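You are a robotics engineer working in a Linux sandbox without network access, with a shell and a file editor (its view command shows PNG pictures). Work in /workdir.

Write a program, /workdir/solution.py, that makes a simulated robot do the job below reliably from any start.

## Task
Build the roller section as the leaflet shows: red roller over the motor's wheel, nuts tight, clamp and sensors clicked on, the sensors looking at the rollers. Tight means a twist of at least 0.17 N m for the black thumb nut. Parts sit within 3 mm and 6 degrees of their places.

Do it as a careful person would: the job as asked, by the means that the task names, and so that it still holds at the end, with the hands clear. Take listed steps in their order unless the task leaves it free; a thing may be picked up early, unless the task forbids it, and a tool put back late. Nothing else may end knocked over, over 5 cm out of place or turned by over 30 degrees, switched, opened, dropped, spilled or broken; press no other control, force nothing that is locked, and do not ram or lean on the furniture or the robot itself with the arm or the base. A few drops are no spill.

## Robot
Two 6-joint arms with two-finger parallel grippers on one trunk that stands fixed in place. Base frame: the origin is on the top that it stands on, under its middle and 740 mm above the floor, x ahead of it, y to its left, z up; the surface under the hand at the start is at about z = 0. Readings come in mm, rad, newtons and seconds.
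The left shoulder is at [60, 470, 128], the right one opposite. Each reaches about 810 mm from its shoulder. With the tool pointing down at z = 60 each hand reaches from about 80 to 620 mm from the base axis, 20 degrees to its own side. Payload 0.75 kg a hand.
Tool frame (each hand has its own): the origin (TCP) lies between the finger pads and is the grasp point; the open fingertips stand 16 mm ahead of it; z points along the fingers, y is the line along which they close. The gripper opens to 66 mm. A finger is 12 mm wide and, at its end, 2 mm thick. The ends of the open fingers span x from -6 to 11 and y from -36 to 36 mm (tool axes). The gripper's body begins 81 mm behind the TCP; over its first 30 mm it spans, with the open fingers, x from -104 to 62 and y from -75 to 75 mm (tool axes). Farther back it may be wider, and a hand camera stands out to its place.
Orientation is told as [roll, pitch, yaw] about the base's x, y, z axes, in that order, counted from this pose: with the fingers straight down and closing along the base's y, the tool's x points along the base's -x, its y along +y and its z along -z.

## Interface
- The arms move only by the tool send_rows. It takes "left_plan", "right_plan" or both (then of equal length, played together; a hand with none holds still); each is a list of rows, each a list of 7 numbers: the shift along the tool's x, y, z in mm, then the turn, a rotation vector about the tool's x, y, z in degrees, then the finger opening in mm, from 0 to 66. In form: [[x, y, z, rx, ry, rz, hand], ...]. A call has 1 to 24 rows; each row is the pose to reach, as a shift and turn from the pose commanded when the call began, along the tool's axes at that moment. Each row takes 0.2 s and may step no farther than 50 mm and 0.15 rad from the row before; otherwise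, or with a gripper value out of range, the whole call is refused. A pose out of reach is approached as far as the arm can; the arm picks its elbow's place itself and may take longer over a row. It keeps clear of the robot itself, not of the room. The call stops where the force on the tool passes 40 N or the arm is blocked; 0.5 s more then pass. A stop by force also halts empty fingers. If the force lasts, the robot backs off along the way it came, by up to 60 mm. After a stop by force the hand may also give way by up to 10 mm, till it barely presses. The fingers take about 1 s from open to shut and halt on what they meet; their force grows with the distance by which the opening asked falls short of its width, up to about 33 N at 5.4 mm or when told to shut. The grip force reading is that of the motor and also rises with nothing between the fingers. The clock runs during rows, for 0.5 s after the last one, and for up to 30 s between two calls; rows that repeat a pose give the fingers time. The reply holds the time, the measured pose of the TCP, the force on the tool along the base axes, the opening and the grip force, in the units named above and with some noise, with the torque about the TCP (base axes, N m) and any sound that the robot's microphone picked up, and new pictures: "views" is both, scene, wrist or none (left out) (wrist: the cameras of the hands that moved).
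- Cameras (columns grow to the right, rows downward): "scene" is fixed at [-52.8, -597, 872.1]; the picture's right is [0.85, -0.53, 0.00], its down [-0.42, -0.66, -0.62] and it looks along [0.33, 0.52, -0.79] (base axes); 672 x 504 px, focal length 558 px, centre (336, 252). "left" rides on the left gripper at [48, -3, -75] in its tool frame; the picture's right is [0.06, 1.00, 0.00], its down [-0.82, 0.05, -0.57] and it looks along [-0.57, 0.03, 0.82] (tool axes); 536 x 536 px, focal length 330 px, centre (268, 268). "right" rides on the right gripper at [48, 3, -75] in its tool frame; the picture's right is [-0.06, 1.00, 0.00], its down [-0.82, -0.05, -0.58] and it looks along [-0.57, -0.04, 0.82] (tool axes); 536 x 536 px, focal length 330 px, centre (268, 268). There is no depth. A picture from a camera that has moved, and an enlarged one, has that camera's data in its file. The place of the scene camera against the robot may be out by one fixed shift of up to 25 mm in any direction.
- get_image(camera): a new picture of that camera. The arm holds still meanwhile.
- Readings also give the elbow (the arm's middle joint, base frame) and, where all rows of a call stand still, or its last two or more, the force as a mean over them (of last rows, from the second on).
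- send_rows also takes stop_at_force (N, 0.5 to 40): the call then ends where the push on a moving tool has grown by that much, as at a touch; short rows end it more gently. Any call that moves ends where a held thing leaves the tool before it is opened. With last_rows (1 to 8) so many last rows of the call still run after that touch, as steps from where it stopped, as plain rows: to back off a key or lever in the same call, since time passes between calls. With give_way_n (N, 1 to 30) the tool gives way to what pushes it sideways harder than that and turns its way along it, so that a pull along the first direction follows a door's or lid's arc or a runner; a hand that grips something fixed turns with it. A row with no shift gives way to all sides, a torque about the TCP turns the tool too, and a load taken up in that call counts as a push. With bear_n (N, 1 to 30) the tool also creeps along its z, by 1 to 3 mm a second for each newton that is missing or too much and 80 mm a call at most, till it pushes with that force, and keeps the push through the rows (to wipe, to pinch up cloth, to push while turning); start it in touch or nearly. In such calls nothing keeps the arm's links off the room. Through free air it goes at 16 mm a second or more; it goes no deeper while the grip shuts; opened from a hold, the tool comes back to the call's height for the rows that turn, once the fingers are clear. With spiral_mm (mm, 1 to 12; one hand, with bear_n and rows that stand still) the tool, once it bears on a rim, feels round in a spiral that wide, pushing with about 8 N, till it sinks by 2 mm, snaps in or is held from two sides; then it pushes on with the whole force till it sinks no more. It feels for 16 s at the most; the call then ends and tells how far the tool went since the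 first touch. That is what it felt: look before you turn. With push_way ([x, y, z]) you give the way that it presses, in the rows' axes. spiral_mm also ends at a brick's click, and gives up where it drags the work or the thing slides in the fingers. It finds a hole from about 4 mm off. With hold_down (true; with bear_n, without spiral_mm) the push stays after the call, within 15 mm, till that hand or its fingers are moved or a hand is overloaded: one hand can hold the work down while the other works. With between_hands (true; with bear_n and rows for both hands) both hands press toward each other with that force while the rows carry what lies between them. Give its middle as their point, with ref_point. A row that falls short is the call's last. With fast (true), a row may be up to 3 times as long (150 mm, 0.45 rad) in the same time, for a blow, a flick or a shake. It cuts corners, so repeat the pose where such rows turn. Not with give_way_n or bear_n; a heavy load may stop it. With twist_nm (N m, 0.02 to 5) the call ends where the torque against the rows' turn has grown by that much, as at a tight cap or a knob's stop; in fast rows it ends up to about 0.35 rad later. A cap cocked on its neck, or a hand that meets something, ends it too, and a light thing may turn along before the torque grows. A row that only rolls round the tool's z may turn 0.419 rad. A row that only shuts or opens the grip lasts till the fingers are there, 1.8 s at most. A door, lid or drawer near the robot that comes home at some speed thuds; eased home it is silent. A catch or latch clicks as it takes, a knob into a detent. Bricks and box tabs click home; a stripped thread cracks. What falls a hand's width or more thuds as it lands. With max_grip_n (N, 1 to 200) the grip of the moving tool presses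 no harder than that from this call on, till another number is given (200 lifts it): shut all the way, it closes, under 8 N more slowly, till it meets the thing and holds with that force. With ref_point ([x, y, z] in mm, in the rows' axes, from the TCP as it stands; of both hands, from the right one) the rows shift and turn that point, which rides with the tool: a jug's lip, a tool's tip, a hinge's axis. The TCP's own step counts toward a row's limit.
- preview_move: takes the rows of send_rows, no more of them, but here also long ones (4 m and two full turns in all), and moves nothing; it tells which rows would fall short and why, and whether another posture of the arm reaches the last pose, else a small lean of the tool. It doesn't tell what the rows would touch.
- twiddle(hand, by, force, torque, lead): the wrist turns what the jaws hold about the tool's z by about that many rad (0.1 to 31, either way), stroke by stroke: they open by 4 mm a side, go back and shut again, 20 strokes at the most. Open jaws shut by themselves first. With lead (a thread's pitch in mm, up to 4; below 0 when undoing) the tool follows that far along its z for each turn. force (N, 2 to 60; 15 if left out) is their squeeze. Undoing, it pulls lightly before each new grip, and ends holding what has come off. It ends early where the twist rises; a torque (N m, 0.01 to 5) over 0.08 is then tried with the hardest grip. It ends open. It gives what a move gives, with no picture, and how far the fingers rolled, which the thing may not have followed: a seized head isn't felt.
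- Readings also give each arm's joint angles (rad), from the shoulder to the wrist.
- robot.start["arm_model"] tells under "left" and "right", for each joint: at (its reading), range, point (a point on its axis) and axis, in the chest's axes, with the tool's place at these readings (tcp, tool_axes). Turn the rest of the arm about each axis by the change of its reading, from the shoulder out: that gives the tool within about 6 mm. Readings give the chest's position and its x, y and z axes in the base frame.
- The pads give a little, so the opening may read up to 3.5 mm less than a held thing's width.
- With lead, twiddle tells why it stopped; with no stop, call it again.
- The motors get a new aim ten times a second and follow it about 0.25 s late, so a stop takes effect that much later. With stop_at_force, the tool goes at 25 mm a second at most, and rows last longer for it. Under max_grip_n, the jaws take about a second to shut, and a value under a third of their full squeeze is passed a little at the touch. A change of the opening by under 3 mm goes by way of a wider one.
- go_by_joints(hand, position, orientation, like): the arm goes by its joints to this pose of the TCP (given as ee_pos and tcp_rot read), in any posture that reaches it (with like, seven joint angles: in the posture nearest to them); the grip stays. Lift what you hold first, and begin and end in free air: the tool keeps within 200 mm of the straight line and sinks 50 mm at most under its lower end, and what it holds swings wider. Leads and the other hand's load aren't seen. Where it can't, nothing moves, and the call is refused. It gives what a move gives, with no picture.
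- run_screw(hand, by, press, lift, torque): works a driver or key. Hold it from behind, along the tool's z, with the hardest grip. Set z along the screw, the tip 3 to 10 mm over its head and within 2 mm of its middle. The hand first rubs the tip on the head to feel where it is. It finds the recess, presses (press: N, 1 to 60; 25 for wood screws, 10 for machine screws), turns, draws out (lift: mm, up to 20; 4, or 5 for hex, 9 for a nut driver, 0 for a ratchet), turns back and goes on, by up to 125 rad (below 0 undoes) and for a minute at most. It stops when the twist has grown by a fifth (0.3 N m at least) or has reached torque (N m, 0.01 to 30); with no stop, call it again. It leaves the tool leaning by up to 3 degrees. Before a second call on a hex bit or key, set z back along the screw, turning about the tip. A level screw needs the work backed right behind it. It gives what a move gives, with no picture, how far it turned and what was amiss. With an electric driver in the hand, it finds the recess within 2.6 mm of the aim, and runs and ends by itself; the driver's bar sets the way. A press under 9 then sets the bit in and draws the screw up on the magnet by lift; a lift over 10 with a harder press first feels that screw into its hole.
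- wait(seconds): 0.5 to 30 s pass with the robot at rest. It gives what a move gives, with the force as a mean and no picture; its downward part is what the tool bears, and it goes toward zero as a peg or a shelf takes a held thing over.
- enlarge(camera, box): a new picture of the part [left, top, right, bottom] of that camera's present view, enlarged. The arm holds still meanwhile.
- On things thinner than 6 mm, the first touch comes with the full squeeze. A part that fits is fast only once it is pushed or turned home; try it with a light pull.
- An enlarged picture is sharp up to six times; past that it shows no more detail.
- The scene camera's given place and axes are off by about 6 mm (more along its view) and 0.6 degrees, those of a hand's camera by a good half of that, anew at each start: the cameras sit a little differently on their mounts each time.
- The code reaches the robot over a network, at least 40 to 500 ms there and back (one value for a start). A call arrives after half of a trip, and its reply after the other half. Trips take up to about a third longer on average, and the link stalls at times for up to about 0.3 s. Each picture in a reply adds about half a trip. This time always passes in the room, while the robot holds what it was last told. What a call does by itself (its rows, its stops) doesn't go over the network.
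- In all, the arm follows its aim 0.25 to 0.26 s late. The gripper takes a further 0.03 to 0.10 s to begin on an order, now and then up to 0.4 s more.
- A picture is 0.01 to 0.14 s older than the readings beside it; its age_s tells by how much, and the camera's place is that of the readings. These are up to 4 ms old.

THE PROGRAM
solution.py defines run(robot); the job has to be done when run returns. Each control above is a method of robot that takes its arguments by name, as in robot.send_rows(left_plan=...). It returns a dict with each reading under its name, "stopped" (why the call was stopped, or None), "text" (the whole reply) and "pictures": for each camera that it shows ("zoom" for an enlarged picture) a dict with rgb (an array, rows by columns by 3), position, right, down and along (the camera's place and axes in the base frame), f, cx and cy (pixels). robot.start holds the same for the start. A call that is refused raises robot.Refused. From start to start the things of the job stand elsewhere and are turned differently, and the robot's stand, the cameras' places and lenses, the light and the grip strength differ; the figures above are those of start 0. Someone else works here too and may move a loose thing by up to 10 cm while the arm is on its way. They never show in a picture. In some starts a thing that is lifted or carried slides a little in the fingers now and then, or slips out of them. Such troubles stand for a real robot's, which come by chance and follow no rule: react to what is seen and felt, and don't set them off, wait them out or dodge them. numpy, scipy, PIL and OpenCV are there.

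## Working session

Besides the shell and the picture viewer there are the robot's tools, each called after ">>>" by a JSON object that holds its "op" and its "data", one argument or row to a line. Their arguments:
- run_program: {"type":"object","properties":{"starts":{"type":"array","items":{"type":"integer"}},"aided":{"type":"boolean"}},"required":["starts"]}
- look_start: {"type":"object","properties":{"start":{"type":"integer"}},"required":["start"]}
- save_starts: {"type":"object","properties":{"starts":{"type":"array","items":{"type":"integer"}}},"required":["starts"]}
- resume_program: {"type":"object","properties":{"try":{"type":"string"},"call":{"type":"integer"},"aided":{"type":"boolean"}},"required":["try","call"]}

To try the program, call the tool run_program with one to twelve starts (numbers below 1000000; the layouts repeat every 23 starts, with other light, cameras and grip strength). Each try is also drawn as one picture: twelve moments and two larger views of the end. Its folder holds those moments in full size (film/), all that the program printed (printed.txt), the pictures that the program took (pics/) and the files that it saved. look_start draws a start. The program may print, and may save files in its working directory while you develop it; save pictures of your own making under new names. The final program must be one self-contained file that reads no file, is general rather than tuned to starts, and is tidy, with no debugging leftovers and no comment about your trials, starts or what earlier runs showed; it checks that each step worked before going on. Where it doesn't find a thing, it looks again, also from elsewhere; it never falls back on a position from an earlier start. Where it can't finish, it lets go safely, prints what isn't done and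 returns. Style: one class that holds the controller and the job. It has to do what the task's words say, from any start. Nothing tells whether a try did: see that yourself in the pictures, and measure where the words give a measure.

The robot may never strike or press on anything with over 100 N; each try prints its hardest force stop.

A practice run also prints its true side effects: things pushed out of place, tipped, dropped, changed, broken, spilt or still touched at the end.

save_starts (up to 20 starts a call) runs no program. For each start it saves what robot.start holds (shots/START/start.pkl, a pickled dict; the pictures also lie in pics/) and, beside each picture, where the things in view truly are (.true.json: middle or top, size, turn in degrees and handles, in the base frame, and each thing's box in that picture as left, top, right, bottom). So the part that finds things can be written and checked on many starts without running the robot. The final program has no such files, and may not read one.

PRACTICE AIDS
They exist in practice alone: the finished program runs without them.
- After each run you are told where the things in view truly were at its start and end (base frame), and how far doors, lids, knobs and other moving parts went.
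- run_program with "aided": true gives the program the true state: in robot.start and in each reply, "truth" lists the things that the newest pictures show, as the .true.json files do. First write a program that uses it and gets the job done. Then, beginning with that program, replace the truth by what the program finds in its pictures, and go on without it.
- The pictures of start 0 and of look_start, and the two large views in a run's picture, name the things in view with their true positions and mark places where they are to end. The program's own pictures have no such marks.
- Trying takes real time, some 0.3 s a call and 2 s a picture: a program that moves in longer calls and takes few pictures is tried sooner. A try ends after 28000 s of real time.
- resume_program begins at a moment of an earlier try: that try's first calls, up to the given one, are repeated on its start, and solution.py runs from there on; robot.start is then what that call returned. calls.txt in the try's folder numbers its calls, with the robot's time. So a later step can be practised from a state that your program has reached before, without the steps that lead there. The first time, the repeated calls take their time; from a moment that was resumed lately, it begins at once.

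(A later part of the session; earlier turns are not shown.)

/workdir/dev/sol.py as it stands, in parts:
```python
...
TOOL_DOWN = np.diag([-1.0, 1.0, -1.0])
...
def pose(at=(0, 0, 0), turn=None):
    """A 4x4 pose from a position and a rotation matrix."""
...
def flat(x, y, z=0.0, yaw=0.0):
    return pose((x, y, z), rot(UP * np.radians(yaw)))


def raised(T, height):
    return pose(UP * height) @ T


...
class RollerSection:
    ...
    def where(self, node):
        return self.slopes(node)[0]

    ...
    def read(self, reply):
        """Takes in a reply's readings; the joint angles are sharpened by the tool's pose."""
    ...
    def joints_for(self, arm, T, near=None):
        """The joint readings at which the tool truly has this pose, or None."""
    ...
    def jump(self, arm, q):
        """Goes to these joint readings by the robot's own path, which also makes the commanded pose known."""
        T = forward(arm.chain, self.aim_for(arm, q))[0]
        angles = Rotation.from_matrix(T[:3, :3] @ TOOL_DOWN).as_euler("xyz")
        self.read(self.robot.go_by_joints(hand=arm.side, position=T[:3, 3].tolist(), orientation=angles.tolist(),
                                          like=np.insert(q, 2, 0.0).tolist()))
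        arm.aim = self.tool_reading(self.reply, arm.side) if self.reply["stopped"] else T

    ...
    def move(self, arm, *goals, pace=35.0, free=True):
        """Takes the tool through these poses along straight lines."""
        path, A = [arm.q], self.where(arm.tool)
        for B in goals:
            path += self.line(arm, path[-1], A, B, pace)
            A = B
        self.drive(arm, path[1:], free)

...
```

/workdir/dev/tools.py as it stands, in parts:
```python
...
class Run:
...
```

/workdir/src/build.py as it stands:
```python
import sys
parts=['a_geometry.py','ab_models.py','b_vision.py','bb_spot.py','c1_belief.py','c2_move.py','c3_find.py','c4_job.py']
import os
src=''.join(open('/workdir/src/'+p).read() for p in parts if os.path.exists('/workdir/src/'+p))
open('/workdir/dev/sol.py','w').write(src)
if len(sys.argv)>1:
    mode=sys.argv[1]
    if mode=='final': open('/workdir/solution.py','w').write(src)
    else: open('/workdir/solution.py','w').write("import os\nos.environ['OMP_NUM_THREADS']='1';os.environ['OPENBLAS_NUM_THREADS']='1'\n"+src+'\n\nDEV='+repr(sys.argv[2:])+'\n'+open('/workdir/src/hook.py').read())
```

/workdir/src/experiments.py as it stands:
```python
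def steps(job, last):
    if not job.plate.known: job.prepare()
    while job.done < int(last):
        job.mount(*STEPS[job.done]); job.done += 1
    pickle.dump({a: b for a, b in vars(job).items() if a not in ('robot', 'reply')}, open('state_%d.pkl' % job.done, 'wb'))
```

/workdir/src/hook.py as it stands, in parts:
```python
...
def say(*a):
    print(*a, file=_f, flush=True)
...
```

```bash
cd /workdir/src; cat >> experiments.py <<'EOF'
def still(job):
    arm = job.arms[0]
    job.jump(arm, job.joints_for(arm, raised(job.where(arm.tool), 5)))
    job.move(arm, flat(308, 100, 120, 90) @ pose(turn=TOOL_DOWN))
    f = lambda v: ' '.join('%5.1f' % x for x in v * 1000)
    def rep(name, n, fn):
        say(name)
        for k in range(n):
            q0 = arm.q.copy(); fn(k); say('  ', f(arm.q - q0), '  F', job.reply['left_ft_force'], job.reply['t'])
    rows = lambda *r: job.read(job.robot.send_rows(left_plan=[list(x) + [66] for x in r]))
    z = [0] * 6
    rep('wait', 8, lambda k: job.read(job.robot.wait(seconds=1)))
    rep('zero row', 10, lambda k: rows(z))
    rep('5 zero rows', 10, lambda k: rows(*[z] * 5))
    rep('tiny', 10, lambda k: rows([0.02 * (-1) ** k, 0, 0, 0, 0, 0]))
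    rep('tiny 0.3', 10, lambda k: rows([0, 0, 0.3 * (-1) ** k, 0, 0, 0]))
    rep('out and back 2', 10, lambda k: rows([0, 0, 2, 0, 0, 0], z))
    rep('out and back 6', 10, lambda k: rows([0, 0, 6, 0, 0, 0], z))
    rep('creep x 0.5', 16, lambda k: rows([0.5, 0, 0, 0, 0, 0]))
    rep('creep y 0.5', 16, lambda k: rows([0, 0.5, 0, 0, 0, 0]))
    rep('creep roll 0.1', 12, lambda k: rows([0, 0, 0, 0, 0, 0.1]))
    rep('wait', 4, lambda k: job.read(job.robot.wait(seconds=5)))
EOF
python build.py dev still; cd ../dev; python - <<'EOF'
from tools import *
r=Run('011_start0')
for c in r.log['calls']:
    if c[0] in (118,119,120): print(c[0],c[3]['t'],c[3]['left_ee_pos'],c[3]['left_tcp_rot'],c[3]['right_ee_pos'],c[3]['left_ft_force'], np.array(c[2]['left_plan'])[[0,-1]])
EOF
```

```text
118 265.7 [302.7, 101.7, 49.4] [0.017, -0.007, -1.587] [282.6, -399.9, 192.4] [1.4, -1.2, -2.6] [[ 0.96 -0.21 -0.05  0.06  0.23  0.23  0.  ]
 [ 0.24 -0.08 -0.05  0.02  0.03  0.18  0.  ]]
119 267.2 [302.7, 101.7, 49.4] [0.017, -0.007, -1.587] [282.5, -399.9, 192.4] [0.7, -1.1, -2.8] [[ 0.77 -0.16 -0.1  -0.    0.24  0.07  0.  ]
 [ 0.03 -0.03 -0.1  -0.04  0.03  0.03  0.  ]]
120 268.7 [302.7, 101.7, 49.5] [0.017, -0.007, -1.587] [282.5, -399.9, 192.4] [1.2, -0.3, -2.6] [[ 0.81 -0.12 -0.    0.04  0.23  0.05  0.  ]
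 [ 0.04  0.   -0.   -0.    0.01  0.    0.  ]]
```

>>> {"op": "run_program", "data": {
  "starts": [0]
}}

```text
start 0: the program ran to its end; ended at 145 s after 119 calls; force stops 0; side effects: none; picture: runs/012_start0/film.png
truly, at the start (base frame, mm): gear motor middle [176.0, -264.0, 20.0], turned -73.0 degrees; pink side frame middle [488.0, 209.0, 35.0], turned -88.0 degrees; green side frame middle [471.0, -161.0, 35.0], turned -92.0 degrees; red drive roller middle [329.0, 386.0, 15.0], turned -105.0 degrees; steel roller middle [246.0, 461.0, 15.0], turned -105.0 degrees; steel roller middle [233.0, 413.0, 15.0], turned -105.0 degrees; steel roller middle [219.0, 365.0, 15.0], turned -105.0 degrees; steel roller middle [342.0, 434.0, 15.0], turned -105.0 degrees; steel roller middle [316.0, 338.0, 15.0], turned -105.0 degrees; guide rail middle [276.0, 269.0, 6.0], turned -8.0 degrees; end stop middle [497.0, 509.0, 9.0], turned -93.0 degrees; guide rail middle [320.0, -181.0, 6.0], turned -7.0 degrees; end stop middle [503.0, -376.0, 9.0], turned -95.0 degrees; motor clamp middle [208.0, -378.0, 18.0], turned -110.0 degrees; black thumb nut middle [417.0, -237.0, 8.0], turned 81.0 degrees; black thumb nut middle [401.0, -285.0, 8.0], turned 60.0 degrees
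truly, at the end (base frame, mm): gear motor middle [176.0, -264.0, 20.0], turned -73.0 degrees; pink side frame middle [488.0, 209.0, 35.0], turned -88.0 degrees; green side frame middle [471.0, -161.0, 35.0], turned -92.0 degrees; red drive roller middle [329.0, 386.0, 15.0], turned -105.0 degrees; steel roller middle [246.0, 461.0, 15.0], turned -105.0 degrees; steel roller middle [233.0, 413.0, 15.0], turned -105.0 degrees; steel roller middle [219.0, 365.0, 15.0], turned -105.0 degrees; steel roller middle [342.0, 434.0, 15.0], turned -105.0 degrees; steel roller middle [316.0, 338.0, 15.0], turned -105.0 degrees; guide rail middle [276.0, 269.0, 6.0], turned -8.0 degrees; guide rail middle [320.0, -181.0, 6.0], turned -7.0 degrees; end stop middle [503.0, -376.0, 9.0], turned -95.0 degrees; motor clamp middle [208.0, -378.0, 18.0], turned -110.0 degrees; black thumb nut middle [417.0, -237.0, 8.0], turned 81.0 degrees; black thumb nut middle [401.0, -285.0, 8.0], turned 60.0 degrees; black thumb nut middle [340.0, -403.0, 8.0], turned 102.0 degrees
```

```bash
cd /workdir/runs; head -128 012_start0/dev.txt | cut -c1-75 | pr -2 -t -w 160 -l 200
```

```text
wait										out and back 6
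     0.1  -0.6	 0.5   0.1  -0.1   0.1	 F [2.5, -3.2, -0.9] 8.2		    -0.0  -0.1	 0.3  -0.0  -1.2  -0.0	 F [-0.5, 1.8, -1.1] 74.1
    -0.1  -0.3	 0.1  -0.0   0.2  -0.0	 F [2.0, -2.8, -0.8] 9.9		    -1.1  -1.1	 2.1   0.1   0.1  -0.4	 F [-2.3, 2.2, -1.9] 75.2
     0.9  -0.2	-0.0  -1.8  -0.0   0.1	 F [2.4, -2.8, -0.4] 11.6		    -0.0   0.2	 0.5  -0.0  -1.4  -0.0	 F [-0.1, 0.4, -1.3] 76.3
     0.0  -0.2	-0.1  -0.0   0.1   0.0	 F [2.1, -2.7, -0.5] 13.2		    -0.1   0.3	 4.0  -0.3  -0.5  -0.0	 F [-0.8, -0.4, -1.6] 77.3
     0.2  -0.7	 0.2   0.1   0.5   0.1	 F [2.2, -2.1, -1.6] 14.9		    -0.1  -0.1	-0.2  -0.1   0.0  -0.1	 F [-1.5, 1.6, -2.5] 78.4
     0.0  -0.2	-0.1  -0.0   0.1   0.0	 F [2.0, -1.7, -1.1] 16.5		     0.1  -0.4	 0.5   0.0   0.3   0.0	 F [-4.0, 5.9, -3.3] 79.5
     0.0  -0.6	 0.4  -0.0  -0.2   0.0	 F [1.5, -2.3, -0.6] 18.2		    -0.1   0.2	-0.6  -0.0  -0.2  -0.0	 F [-1.9, 3.2, -3.0] 80.5
     0.0  -0.2	-0.1  -0.0   0.1   0.0	 F [1.7, -1.9, -1.7] 19.9		     0.0   0.4	-1.1   0.0   1.9   0.0	 F [-3.4, 5.8, -3.7] 81.6
zero row									     0.1  -0.1	-0.2   0.0  -0.0   0.0	 F [-2.6, 4.7, -2.5] 82.7
     0.0  -0.2	-0.1  -0.0   0.1   0.0	 F [1.8, -1.8, -0.6] 20.7		     0.0  -0.2	-0.1  -0.0   0.1  -0.0	 F [-3.7, 6.2, -3.5] 83.8
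     0.0   0.0	 0.0   0.0   0.0   0.0	 F [1.1, -2.0, -0.2] 21.6		creep x 0.5
     0.0   0.0	 0.0   0.0   0.0   0.0	 F [1.5, -1.6, 0.1] 22.4		     0.3   0.2	-0.6   0.1  -0.2   0.1	 F [-3.4, 5.0, -3.4] 84.6
     0.0  -0.2	-0.1  -0.0   0.1   0.0	 F [1.7, -2.7, -0.5] 23.3		     1.0   0.3	-2.5  -0.1   2.2   0.4	 F [-3.6, 7.1, -3.3] 85.5
     0.0   0.0	 0.0   0.0   0.0   0.0	 F [1.5, -2.0, -0.8] 24.2		     0.2  -0.3	 0.0  -0.1  -0.7   0.1	 F [-5.6, 7.2, -3.8] 86.4
    -0.2   0.3	 0.2  -0.1  -0.2  -0.1	 F [0.0, -3.0, -0.2] 25.0		     0.5   0.3	-2.3  -0.1   0.4   1.4	 F [-5.4, 8.2, -3.5] 87.2
     0.1  -0.1	 0.1   0.1   0.1   0.1	 F [1.1, -1.6, -0.1] 25.9		     0.3   0.5	-6.7   0.3   1.4   0.1	 F [-5.9, 10.3, -2.6] 88.1
     0.0  -0.2	-0.1  -0.0   0.1   0.0	 F [2.0, -0.6, -1.0] 26.8		     0.1  -0.0	-0.2   0.0  -0.0   0.0	 F [-5.5, 9.8, -1.6] 89.0
     0.0   0.0	 0.0   0.0   0.0   0.0	 F [1.1, -1.7, 0.2] 27.6		     0.4   0.3	-0.4  -0.4  -0.3   0.2	 F [-5.2, 8.7, -2.4] 89.8
     0.0   0.0	 0.0   0.0   0.0   0.0	 F [1.8, -2.1, -1.1] 28.5		     0.7   2.2	-4.8   0.2   4.2   1.4	 F [-7.1, 10.4, -2.1] 90.7
5 zero rows									     0.0  -0.1	-0.0  -0.2  -0.9   0.0	 F [-5.6, 9.4, -2.0] 91.6
     0.2  -0.3	 0.0  -0.6  -0.2   0.1	 F [1.0, -1.4, -0.3] 30.1		     1.6   0.2	-1.4   0.1   0.6   1.8	 F [-5.1, 7.4, -0.8] 92.4
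     0.0  -0.4	 0.1  -0.0  -0.1  -0.0	 F [0.9, -1.6, -0.4] 31.8		     0.2   3.6	-2.0   0.3   0.5   0.0	 F [-5.9, 9.5, -3.0] 93.3
     0.0   0.0	 0.0   0.0   0.0   0.0	 F [1.1, -1.0, -1.3] 33.5		     0.1  -0.0	-0.2   0.0  -0.0   0.0	 F [-5.2, 9.4, -1.9] 94.2
     0.0  -0.2	-0.1  -0.0   0.1   0.0	 F [0.8, -0.6, 0.7] 35.1		    -0.0   0.6	-1.0  -0.0   0.4  -0.0	 F [-5.9, 8.5, -1.1] 95.1
     0.0  -0.2	-0.1  -0.0   0.1   0.0	 F [0.5, -2.0, -0.4] 36.8		     0.1  -0.0	-0.2   0.0  -0.0   0.0	 F [-5.2, 8.3, -1.5] 96.0
     0.0   0.0	 0.0   0.0   0.0   0.0	 F [0.1, -1.6, -0.3] 38.4		     1.0   3.3	-4.1  -0.3   1.6   1.0	 F [-6.5, 9.9, -2.4] 96.8
     0.2  -0.1	-0.1   0.1   0.1   0.1	 F [1.0, -1.1, 0.7] 40.1		     0.6   1.6	-1.8   0.2   0.3   0.2	 F [-6.3, 10.0, -3.4] 97.7
     0.0   0.0	 0.0   0.0   0.0   0.0	 F [0.5, -1.7, -1.6] 41.8		creep y 0.5
     0.0  -0.2	-0.1  -0.0   0.1   0.0	 F [1.0, -0.5, -0.4] 43.4		     0.4  -0.2	-1.0   0.2   1.0   0.1	 F [-5.8, 9.7, -2.2] 98.6
    -0.1  -0.3	 0.1   0.4  -0.3  -0.1	 F [0.6, -1.0, -0.7] 45.1		     4.0   0.3	-1.1  -0.3   1.0   4.0	 F [-6.2, 10.7, -2.7] 99.5
tiny										     1.8  -0.2	 0.3  -0.2   0.2   2.5	 F [-4.7, 7.4, -2.0] 100.3
     0.0   0.0	 0.0   0.0   0.0   0.0	 F [0.4, -0.8, 0.2] 46.0		    -0.0   0.4	-0.6  -0.0   0.1  -0.0	 F [-4.1, 7.7, -1.0] 101.2
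     0.0   0.0	 0.0   0.0   0.0   0.0	 F [0.4, -0.9, -0.3] 46.9		     0.1   0.1	-0.2   0.0  -0.1   0.0	 F [-3.7, 5.7, -1.4] 102.1
     0.0   0.0	 0.0   0.0   0.0   0.0	 F [1.5, -0.6, -0.7] 47.7		     0.2   0.0	-0.1   0.1  -0.0   0.1	 F [-0.9, 0.8, 0.5] 102.9
     0.0  -0.2	-0.1  -0.0   0.1   0.0	 F [1.4, -0.7, -1.2] 48.6		     0.4  -0.0	 0.1   0.2   0.0   0.1	 F [1.3, -0.4, 1.6] 103.8
     0.0   0.0	 0.0   0.0   0.0   0.0	 F [-0.1, -1.3, -1.1] 49.4		     2.1   0.4	-0.1   0.0   0.4   2.0	 F [3.4, -3.4, 2.8] 104.7
     0.0   0.0	 0.0   0.0   0.0   0.0	 F [-0.3, -0.4, -0.1] 50.3		     1.7   0.3	 0.1  -0.1  -0.2   1.9	 F [3.2, -5.5, 2.7] 105.5
     0.0   0.0	 0.0   0.0   0.0   0.0	 F [0.6, -1.0, 0.4] 51.2		     0.0  -0.4	 0.9  -0.4  -0.2   0.1	 F [3.6, -3.9, 1.6] 106.4
     0.0   0.0	 0.0   0.0   0.0   0.0	 F [0.6, -0.7, -1.0] 52.0		     1.4   0.4	 0.3   0.0  -0.2   1.8	 F [3.3, -5.7, 2.7] 107.3
     0.0  -0.6	 0.4  -0.0  -0.2  -0.0	 F [1.6, -1.5, -0.5] 52.9		     0.1  -0.0	 0.3   0.0   0.1   0.0	 F [3.0, -5.0, 1.8] 108.1
     0.0   0.0	 0.0   0.0   0.0   0.0	 F [1.2, -0.8, 0.1] 53.8		     1.9  -0.1	 2.2   0.2  -0.1   1.4	 F [4.2, -5.5, 3.1] 109.0
tiny 0.3									     2.4  -0.3	 0.8  -0.3  -0.7   2.2	 F [4.1, -6.4, 2.3] 109.8
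     0.4  -0.0	 0.0  -1.0   0.0   0.3	 F [0.7, 0.3, 0.4] 54.6			    -0.1  -0.3	 4.0   0.2  -1.0  -0.1	 F [5.3, -6.9, 1.6] 110.7
     0.0   0.0	 0.0   0.0   0.0   0.0	 F [0.1, 0.0, -0.4] 55.5		    -0.0  -0.3	 0.8  -0.0  -0.7  -0.0	 F [5.5, -7.0, 2.6] 111.6
     0.0   0.0	 0.0   0.0   0.0   0.0	 F [1.0, -0.5, 0.7] 56.3		creep roll 0.1
     0.0  -0.2	-0.1  -0.0   0.1  -0.0	 F [0.0, -0.5, 0.0] 57.2		     0.2  -0.0	 0.1  -0.3   0.6   0.1	 F [4.5, -6.9, 1.7] 112.5
     0.0   0.0	 0.0   0.0   0.0   0.0	 F [1.1, -0.6, 0.0] 58.1		     0.1   0.1	 0.2   0.1  -0.0   0.1	 F [4.6, -6.6, 1.4] 113.3
     0.0   0.0	 0.0   0.0   0.0   0.0	 F [0.5, -1.2, 0.1] 58.9		    -0.1  -0.3	 0.5  -0.0  -0.4  -0.0	 F [4.1, -6.3, 2.0] 114.2
     0.0   0.0	 0.0   0.0   0.0   0.0	 F [0.8, -0.2, -0.1] 59.8		     0.1   0.1	 0.2   0.1  -0.0   0.1	 F [4.3, -5.0, 1.6] 115.0
     0.2  -0.1	 0.1  -0.6  -0.3   0.1	 F [0.4, -0.4, 0.3] 60.7		    -0.0  -0.4	 0.7  -0.0  -0.6   0.0	 F [3.5, -4.2, 1.6] 115.9
     0.0   0.0	 0.0   0.0   0.0   0.0	 F [1.1, -0.8, 0.0] 61.5		     0.2  -0.3	 0.4  -0.2   0.9  -3.7	 F [0.1, -0.1, -1.9] 116.8
    -0.4   0.4	-0.3  -0.2  -0.3  -0.2	 F [0.2, 1.8, -0.2] 62.4		    -0.2  -0.0	-0.2   0.6   0.4  -0.1	 F [-0.3, -1.1, -1.8] 117.6
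out and back 2									     0.0   0.0	 0.0   0.0   0.0   0.0	 F [0.2, -0.9, -0.6] 118.5
     0.0   0.0	 0.0   0.0   0.0   0.0	 F [0.9, -2.2, -0.5] 63.5		     0.0  -0.2	-0.1  -0.0   0.1  -0.0	 F [-2.2, 2.4, -1.7] 119.4
     0.0  -0.1	 0.3   0.0  -0.9   0.0	 F [-1.3, 1.7, -0.9] 64.5		     0.3   0.3	-0.9  -0.5   0.3   0.2	 F [-2.2, 2.4, -1.9] 120.2
    -0.1   0.3	-0.6   0.4   0.2  -0.1	 F [-1.8, 3.0, -1.3] 65.6		     2.4   0.0	 1.0   0.2  -3.8   0.1	 F [5.1, -7.8, 2.4] 121.1
     0.1   0.2	-0.2  -0.4   0.4   0.1	 F [1.6, -3.0, -0.2] 66.7		    -0.0  -0.2	 0.5   0.0   1.0  -5.6	 F [1.2, -0.2, -1.5] 121.9
     0.0  -0.4	 0.7   0.0  -0.6   0.0	 F [-1.1, 1.9, -1.8] 67.7		wait
    -0.0   0.3	-0.8  -0.0   0.7  -0.0	 F [-0.9, 1.4, -1.3] 68.8		     0.0  -0.1	-1.8   0.4   2.5  -0.8	 F [-1.0, 0.0, -2.8] 127.6
     0.0   0.0	 0.0   0.0   0.0   0.0	 F [-1.0, 1.8, -1.5] 69.9		    -0.1  -0.4	-0.3  -0.1   0.2  -0.1	 F [0.4, 1.4, -1.5] 133.3
     0.0   0.0	 0.0   0.0   0.0   0.0	 F [-1.2, 2.5, -1.8] 70.9		    -0.0  -0.4	-0.1   0.4  -0.3  -0.1	 F [-0.2, 0.3, -0.6] 138.9
     0.0  -0.2	-0.1  -0.0   0.1  -0.0	 F [0.0, 1.1, -1.3] 72.0		    -0.0   0.4	-1.5   0.0   1.8  -0.0	 F [0.8, -0.1, -1.3] 144.6
    -0.0  -0.1	-0.0   0.4  -0.5  -0.1	 F [-1.4, 2.1, -1.6] 73.0		left errors [0. 0. 0. 0. 0. 0.] [0. 0. 0. 0. 0. 0.] [0. 0. 0. 0.] mount [0.
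```

```bash
cd /workdir/src; wc -l *.py; cat a_geometry.py ab_models.py
```

```text
  254 a_geometry.py
  144 ab_models.py
  203 b_vision.py
  105 bb_spot.py
    9 build.py
  175 c1_belief.py
  200 c2_move.py
   78 c3_find.py
  215 c4_job.py
   27 experiments.py
   96 hook.py
 1506 total
"""Builds the roller section with two arms, guided by the hand cameras.

Every part is a small set of convex solids. Parts are found by colour and located by fitting their
edges. One Kalman filter ties the parts, the plate, the camera mounts and the arms' joint errors
together, and the arms are servoed through their joint friction to the poses that it gives.
Lengths are in mm.
"""
import functools
import itertools
from types import SimpleNamespace as Bag

import cv2
import numpy as np
from scipy.linalg import block_diag
from scipy.spatial import ConvexHull
from scipy.spatial.transform import Rotation

cv2.setNumThreads(1)

UP = np.array([0.0, 0.0, 1.0])
TOOL_DOWN = np.diag([-1.0, 1.0, -1.0])


# ---------------------------------------------------------------------------------------- poses
def pose(at=(0, 0, 0), turn=None):
    """A 4x4 pose from a position and a rotation matrix."""
    T = np.eye(4)
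    T[:3, 3] = at
    if turn is not None:
        T[:3, :3] = turn
    return T


def rot(vector):
    return cv2.Rodrigues(np.array(vector, float))[0]


def turned(x=0.0, y=0.0, z=0.0):
    """A pure turn: degrees about x, then y, then z."""
    return pose(turn=Rotation.from_euler("xyz", (x, y, z), degrees=True).as_matrix())


def flat(x, y, z=0.0, yaw=0.0):
    return pose((x, y, z), rot(UP * np.radians(yaw)))


def raised(T, height):
    return pose(UP * height) @ T


def inv(T):
    return pose(-T[:3, :3].T @ T[:3, 3], T[:3, :3].T)


def put(T, points):
    return np.asarray(points, float) @ T[:3, :3].T + T[:3, 3]


def step(vector):
    """A pose from a shift and a rotation vector."""
    return pose(vector[:3], rot(vector[3:]))


def six(T):
    return np.r_[T[:3, 3], Rotation.from_matrix(T[:3, :3]).as_rotvec()]


def between(A, B):
    """The shift and the rotation vector, in base axes, that lead from pose A to pose B."""
    return six(pose(B[:3, 3] - A[:3, 3], B[:3, :3] @ A[:3, :3].T))


def skew(v):
    return np.array([[0, -v[2], v[1]], [v[2], 0, -v[0]], [-v[1], v[0], 0]])


def adjoint(T):
    """Carries a small step in T's own axes over to the axes that T is given in."""
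    R = T[:3, :3]
    return np.block([[R, skew(T[:3, 3]) @ R], [np.zeros((3, 3)), R]])


def spread(mm, degrees):
    """Covariance of a small step with these standard deviations."""
    return np.diag(np.r_[np.ones(3) * mm, np.radians(np.ones(3) * degrees)] ** 2)


def level_spread(T, mm, degrees):
    """Covariance, in T's own axes, of a step whose standard deviations are told in base axes."""
    A = adjoint(pose(turn=T[:3, :3].T))
    return A @ spread(mm, degrees) @ A.T


def length(v):
    return np.linalg.norm(v, axis=-1)


def unit(v):
    return v / (length(v)[..., None] + 1e-12)


def yaw_of(T):
    return np.degrees(np.arctan2(T[1, 0], T[0, 0]))


def wrap(angle, period=360.0):
    return (angle + period / 2) % period - period / 2


# ----------------------------------------------------------------------------------------- arms
JOINTS = [0, 1, 3, 4, 5, 6]
SHOULDER, ELBOW, ROLL = 1, 2, 5


def read_chain(start, side):
    """An arm's joint axes in the base frame."""
    model = start["arm_model"][side]
    square = lambda axes: Rotation.from_matrix(np.array(axes, float).T).as_matrix()
    chest = pose(start["chest position"], square(start["chest axes"]))
    at, point, axis, limits = (np.array(model[key], float)[JOINTS] for key in ("at", "point", "axis", "range"))
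    return Bag(at=at, point=put(chest, point), axis=unit(axis @ chest[:3, :3].T), limits=limits,
               tool=chest @ pose(model["tcp"], square(model["tool_axes"])))


def forward(chain, q):
    """The tool's pose, its Jacobian, and a point on each joint's axis."""
    R, shift, axes, points = np.eye(3), np.zeros(3), np.empty((6, 3)), np.empty((6, 3))
    for j in range(6):
        axes[j], points[j] = R @ chain.axis[j], R @ chain.point[j] + shift
        R = R @ rot(chain.axis[j] * (q[j] - chain.at[j]))
        shift = points[j] - R @ chain.point[j]
    T = pose(shift, R) @ chain.tool
    return T, np.vstack([np.cross(axes, T[:3, 3] - points).T, axes.T]), points


def backward(chain, T, q):
    """Joint angles near q that give this pose, or None."""
    for _ in range(40):
        now, J, _ = forward(chain, q)
        miss = between(now, T)
        if length(miss[:3]) < 1e-3 and length(miss[3:]) < 1e-5:
            return q
        change = np.linalg.lstsq(J, miss, rcond=None)[0]
        q = q + change * min(1.0, 0.4 / np.abs(change).max())
        if q[ELBOW] < 0.2:
            return None
    return None


def weight_torques(chain, q, payload=0.0):
    """The rough torque (N m) that the arm's weight and a payload (kg) put on each joint."""
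    T, J, p = forward(chain, q)
    masses = ((0.8, (p[1] + p[2]) / 2, 2), (0.8, (p[2] + p[4]) / 2, 3), (0.9, (p[4] + T[:3, 3]) / 2, 5),
              (payload, T[:3, 3], 5))
    torques = np.zeros(6)
    for mass, at, borne_by in masses:
        torques[:borne_by] += (np.cross(at - p, -9.81e-3 * mass * UP) * J[3:].T).sum(1)[:borne_by]
    return torques


# --------------------------------------------------------------------------------------- solids
COLOURS = dict(mat=(35, 82, 103), plate=(192, 187, 182), pink=(150, 60, 78), green=(104, 136, 72),
               navy=(32, 36, 72), grey=(66, 66, 68), steel=(140, 142, 144), gear=(114, 115, 117),
               black=(34, 34, 34), red=(148, 51, 58), purple=(115, 106, 146), yellow=(164, 144, 58),
               blue=(52, 84, 130), white=(200, 198, 198), cap=(91, 84, 86), tray=(60, 60, 62),
               hole=(36, 36, 36), hidden=(33, 33, 33))
PAINT = {name: k for k, name in enumerate(COLOURS)}
OPPONENT = np.array([[0.33, 0.33, 0.33], [0.7, -0.7, 0.0], [0.4, 0.4, -0.8]])
TINT = np.log(np.array(list(COLOURS.values()), float) + 12) @ OPPONENT.T


def hull(paint, corners, edges=(), rounding=0.0):
    """A convex solid; its edges are pairs of corner numbers."""
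    corners = np.array(corners, float)
    planes = np.unique(np.round(ConvexHull(corners).equations, 6), axis=0)
    return Bag(paint=PAINT[paint], corners=corners, planes=planes, edges=list(edges), rounding=rounding, radius=None)


def prism(paint, outline, low, high, axis=2, rounding=0.0):
    """A convex outline drawn out from low to high along an axis."""
    n = len(outline)
    corners = [np.insert(np.array(p, float), axis, h) for h in (low, high) for p in outline]
    edges = [(a + k, a + (k + 1) % n) for a in (0, n) for k in range(n)] + [(k, k + n) for k in range(n)]
    return hull(paint, corners, edges, rounding)


def box(paint, x0, x1, y0, y1, z0, z1, rounding=0.0):
    return prism(paint, [(x0, y0), (x1, y0), (x1, y1), (x0, y1)], z0, z1, 2, rounding)


def rod(paint, a, b, radius, rounding=0.0):
    a, b = np.array(a, float), np.array(b, float)
    axis = unit(b - a)
    u = unit(np.cross(axis, (0.3, 0.5, 0.8)))
    v = np.cross(axis, u)
    angles = np.arange(12)[:, None] * np.pi / 6
    ring = 1.02 * radius * (np.cos(angles) * u + np.sin(angles) * v)
    return Bag(paint=PAINT[paint], corners=np.vstack([a + ring, b + ring]), a=a, b=b, axis=axis, u=u, v=v,
               radius=radius, rounding=rounding)


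def moved(solid, T):
    """A copy of a solid at another pose."""
    copy = Bag(**vars(solid))
    copy.corners = put(T, solid.corners)
    if solid.radius is None:
        copy.planes = solid.planes @ inv(T)
    else:
        copy.a, copy.b = put(T, [solid.a, solid.b])
        copy.axis, copy.u, copy.v = np.array([solid.axis, solid.u, solid.v]) @ T[:3, :3].T
    return copy


def edge_runs(s):
    """For each edge of a solid: its length, and a function from a fraction of it to point, way and two normals."""
    if s.radius is None:
        for i, j in s.edges:
            a, b = s.corners[i], s.corners[j]
            off = np.abs(s.planes @ np.r_[a, 1]) + np.abs(s.planes @ np.r_[b, 1])
            first, second = s.planes[np.argsort(off)[:2], :3]
            way, span = unit(b - a), length(b - a) - 1.0 - s.rounding
            yield span, lambda t: ((a + b) / 2 + (t - 0.5) * span * way, way, first, second)
    else:
        out = lambda t: np.cos(2 * np.pi * t) * s.u + np.sin(2 * np.pi * t) * s.v
        for end, normal in ((s.a, -s.axis), (s.b, s.axis)):
            yield 2 * np.pi * s.radius, lambda t: (end + s.radius * out(t), out(t + 0.25), out(t), normal)


def shape(solids, counts=None):
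    """A rigid set of solids with points strewn along its edges."""
    rows, numbers = [np.zeros((0, 15))], []
    for k, s in enumerate(solids):
        for span, run in edge_runs(s):
            n = max(0, int(span / 0.5)) if counts is None else counts[len(numbers)]
            numbers.append(n)
            serial = np.arange(n)[:, None]
            columns = run((serial + 0.5) / max(n, 1)) + (k, serial - n // 2, s.rounding)
            rows.append(np.hstack([column + np.zeros((n, 1)) for column in columns]))
    return Bag(solids=solids, rows=np.vstack(rows), counts=numbers, corners=np.vstack([s.corners for s in solids]))


def clearance(solids, points):
    """About how far the nearest of the points is from the solids."""
    least = np.inf
    for s in solids:
        if s.radius is None:
            off = (points @ s.planes[:, :3].T + s.planes[:, 3]).max(1)
        else:
            h = (points - s.a) @ s.axis
            off = np.max([length(points - s.a - h[:, None] * s.axis) - s.radius, -h, h - length(s.b - s.a)], 0)
        least = min(least, off.min())
    return least


# ---------------------------------------------------------------------------------------- parts
# The plate's x runs along the roller section, its y points to the sensor posts and its top is at z = 0.
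# A part's axes are those of the plate when it sits in its place.
PLATE_TOP = 13.0
WALL_TOP = 60.3
SLOTS = [38.0 * k - 95.0 for k in range(6)]


def hole(x, y, z, radius):
    return rod("hole", (x, y, z - 0.1), (x, y, z + 0.02), radius)


def plate_solids():
    solids = [box("plate", -185, 185, -60, 80, -PLATE_TOP, 0, 0.8)]
    for s, paint, edge in ((-1, "pink", -60), (1, "green", 80)):
        solids += [box(paint, -148, 148, 35 * s - 4, 35 * s + 4, -0.5, 0.03),
                   box("grey", 76 * s - 7, 76 * s + 7, 57, 71, 0, 58, 0.8),
                   box("grey", 76 * s - 4, 76 * s + 4, 60, 68, 58, 68, 0.8),
                   box("grey", 44.2 * s - 77.5, 44.2 * s - 74.5, -12, 12, 0, 5, 0.5),
                   box("grey", -77, -57, 15.2 * s - 1.5, 15.2 * s + 1.5, 0, 5, 0.5),
                   rod("steel", (-44.2, 18.1 * s, 0), (-44.2, 18.1 * s, 7.5), 1.9)]
        for e in (-1, 1):
            solids += [rod("steel", (160 * e, 35 * s, 0), (160 * e, 35 * s, 17), 2.8),
                       box("navy", 170.6 * e, 185.9 * e, edge - 8 * s, edge + 0.9 * s, -PLATE_TOP, 0.6, 0.8)]
    return solids


def motor_solids():
    return [box("green", -42, 42, -13.1, 13.1, 0, 4.5, 0.7), box("gear", -39.7, 3.5, -11.3, 11.3, 4.5, 32.7, 0.7),
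            rod("steel", (3.5, 0, 17), (35.7, 0, 17), 12), rod("cap", (35.7, 0, 17), (40.7, 0, 17), 12, 1.0),
            rod("black", (-19, 14.4, 22.5), (-19, 21.5, 22.5), 16.8, 1.0),
            rod("pink", (-19, 21.4, 22.5), (-19, 21.6, 22.5), 9)]


def clamp_solids():
    return [box("pink", -8, 8, -22, 22, 31, 35.5, 0.7)] + [box("pink", -8, 8, 14 * s, 22 * s, 0, 31, 0.7) for s in (-1, 1)]


def frame_solids(paint):
    floor = 49.3
    solids = [box(paint, -174, 174, -12, 12, 0, 5.5, 0.7), box(paint, -126, 126, -4, 4, 5.5, floor, 0.7)]
    for a, b in zip([-126] + [x + 3.5 for x in SLOTS], [x - 3.5 for x in SLOTS] + [126]):
        outline = [(a, floor), (b, floor), (b, WALL_TOP - 2), (b - 2, WALL_TOP), (a + 2, WALL_TOP), (a, WALL_TOP - 2)]
        solids.append(prism(paint, outline, -4, 4, 1, 0.7))
    solids += [rod("steel", (x, 0, WALL_TOP), (x, 0, 69), 2.5, 1.0) for x in (-116, -76, 76, 116)]
    return solids + [hole(x, 0, 5.5, 3.6) for x in (-160, 160)]


def nut_solids():
    angles = np.radians(np.arange(12) * 30 + 15)
    return [prism("black", 12.7 * np.c_[np.cos(angles), np.sin(angles)], 4.5, 15, 2, 0.3),
            rod("black", (0, 0, 0), (0, 0, 4.5), 7)]


def roller_solids(paint):
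    return [rod(paint, (0, -27, 0), (0, 27, 0), 11, 1.0), rod("black", (0, -30, 0), (0, 30, 0), 5),
            rod("steel", (0, -40, 0), (0, 40, 0), 3)]


def rail_solids():
    return [box("purple", -105, 105, -6, 6, 0, 12, 0.7)] + [hole(x, 0, 12, 3) for x in (-76, 76)]


def stop_solids():
    return [box("yellow", -7, 7, -43, 43, 0, 18, 0.7)] + [hole(0, y, 18, 3.2) for y in (-35, 35)]


def sensor_solids():
    return [box("blue", -13, 13, -9, 9, 0, 28, 0.8), prism("white", [(-8, 6), (0, -6), (8, 6)], 27.9, 28.03),
            rod("black", (-4.5, -9, 19), (-4.5, -15, 19), 2.5, 1.5), rod("steel", (4.5, -9, 19), (4.5, -15, 19), 2.5, 1.5)]


def fingers(opening, paint="hidden"):
    """Both fingers in the tool's axes."""
    solids = []
    for s in (-1, 1):
        corners = np.array([(7.8, 0.1, 16), (-2.1, 0.1, 16), (7.8, 2, 16), (-2.1, 2, 16),
                            (22.8, 25.8, -50), (-23.7, 5.6, -50), (21.7, 5.6, -50), (-23.7, 25.8, -50)])
        root = [(-24, -49), (19, -41), (26.5, -46), (29, -53), (23, -85), (-35, -85)]
        solids += [hull(paint, (corners + (0, opening / 2, 0)) * (1, s, 1), [(0, 1), (2, 4), (1, 5)]),
                   hull("hidden", [(x, s * (opening / 2 + y), z) for x, z in root for y in (5.5, 32)])]
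    return shape(solids)


def kind(solids, paint, count, period, tip, across, width, rim, pegs=(0, 0), leans=(0,), spins=(0,), rest=0.0, click=False):
    """What the job needs to know about one kind of part.

    paint: the colour to look for; period: the turn after which it looks the same; tip, across, width: where the
    fingertips go, the axis that they close along and how wide it is there; rim: its height over its seat when it
    first touches; pegs: this point and its opposite must be in line then; leans, spins: the tilts that the hand may
    have about the closing line, and about the part's own y; rest: the height of its origin on the table.
    """
    grasps = [turned(y=spin) @ pose(tip + UP * 5 * abs(np.sin(np.radians(lean)))) @ turned(z=flip + 90 * (across == "x"))
              @ turned(y=lean) @ pose(turn=TOOL_DOWN) @ pose(-FINGERTIP)
              for flip in (0, 180) for lean in leans for spin in spins]
    turns = [turned(y=spin, z=yaw) for yaw in range(0, 360, period) for spin in spins]
    return Bag(model=shape(solids), paint=PAINT[paint], count=count, period=period, grasps=grasps, turns=turns, width=width,
               rim=rim, pegs=np.outer((-1, 1), np.r_[pegs, 0.0]), rest=rest, click=click)


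FINGERTIP = np.array([3.0, 0.0, 16.0])
TILTS = (0, -8, 8, -16, 16, -24, 24, -32, 32)
PLATE = kind(plate_solids(), "plate", 1, 360, (0, 0, 0), "y", 0, 0, rest=PLATE_TOP)
TRAY = shape([box("tray", -25, 25, -42, 42, 0, 3.9)])
KINDS = {
    "pink frame": kind(frame_solids("pink"), "pink", 1, 180, (0, 0, 40), "y", 8, 17, (160, 0), TILTS),
    "green frame": kind(frame_solids("green"), "green", 1, 180, (0, 0, 40), "y", 8, 17, (160, 0), TILTS),
    "rail": kind(rail_solids(), "purple", 2, 180, (0, 0, 3), "y", 12, 8.7, (76, 0), TILTS),
    "stop": kind(stop_solids(), "yellow", 2, 180, (0, 0, 5), "x", 14, 8.7, (0, 35), TILTS),
    "red roller": kind(roller_solids("red"), "red", 1, 180, (0, 0, -6), "x", 22, 13, (0, 35), spins=TILTS, rest=15),
    "clamp": kind(clamp_solids(), "pink", 1, 180, (0, 0, 18), "y", 44, 7.5, (0, 18), click=True),
    "sensor": kind(sensor_solids(), "white", 2, 360, (0, 0, 10), "x", 26, 10, (8, 0), click=True),
    "motor": kind(motor_solids(), "gear", 1, 360, (13, 0, 9), "y", 24, 5, (25, 0)),
    "steel roller": kind(roller_solids("steel"), "steel", 5, 180, (0, 0, -6), "x", 22, 13, (0, 35), spins=TILTS, rest=15),
    "nut": kind(nut_solids(), "black", 4, 30, (0, 0, 6), "y", 24.5, 11.5),
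}

# The leaflet's steps: the part, its seat on the plate, and the frames that carry it.
BOTH = ("pink frame", "green frame")
STEPS = ([("motor", flat(-76, 0), ()), ("clamp", flat(-44.2, 0), ()),
          ("green frame", flat(0, 35), ()), ("pink frame", flat(0, -35), ())]
         + [("nut", flat(x, y, 5.5), ()) for x in (160, -160) for y in (35, -35)]
         + [("red roller" if x == SLOTS[0] else "steel roller", flat(x, 0, 52.3), BOTH) for x in SLOTS[::-1]]
         + [("rail", flat(0, 35, WALL_TOP), BOTH[1:]), ("rail", flat(0, -35, WALL_TOP), BOTH[:1])]
         + [("stop", flat(x, 0, WALL_TOP), BOTH) for x in (116, -116)]
         + [("sensor", flat(x, 64, 58), ()) for x in (76, -76)])

# The hands keep off the table, the walls, the leaflet's stand, the camera mast and the arms' feet.
KEEP_OFF = [box("mat", -200, 900, -900, 900, -50, 0), box("mat", 735, 900, -900, 900, 0, 900),
            box("mat", -200, 900, 625, 900, 0, 900), rod("mat", (0, 0, 0), (0, 0, 900), 55),
            prism("mat", [(503, 0), (640, 260), (700, 0)], -235, 235, 1)]
KEEP_OFF += [rod("mat", (60, y, 0), (60, y, top), radius) for y in (-470, 470) for top, radius in ((22, 105), (150, 65))]


def hand_points(opening):
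    """Points on the outside of the gripper, in the tool's axes."""
    finger = [(x, s * (opening / 2 + y), z) for s in (-1, 1) for z in np.linspace(16, -50, 9)
              for x in (7.8 + 0.23 * (16 - z), 3, -2.1 - 0.33 * (16 - z)) for y in (0.5, 2 + 0.36 * (16 - z))]
    body = [(x * u, y * v, z) for x, y in ((25, 75), (62, 25), (104, 25)) for u in (-1, 1) for v in (-1, 1)
            for z in (-78, -115, -150) if x * u < 100]
    return np.array(finger + body)
```

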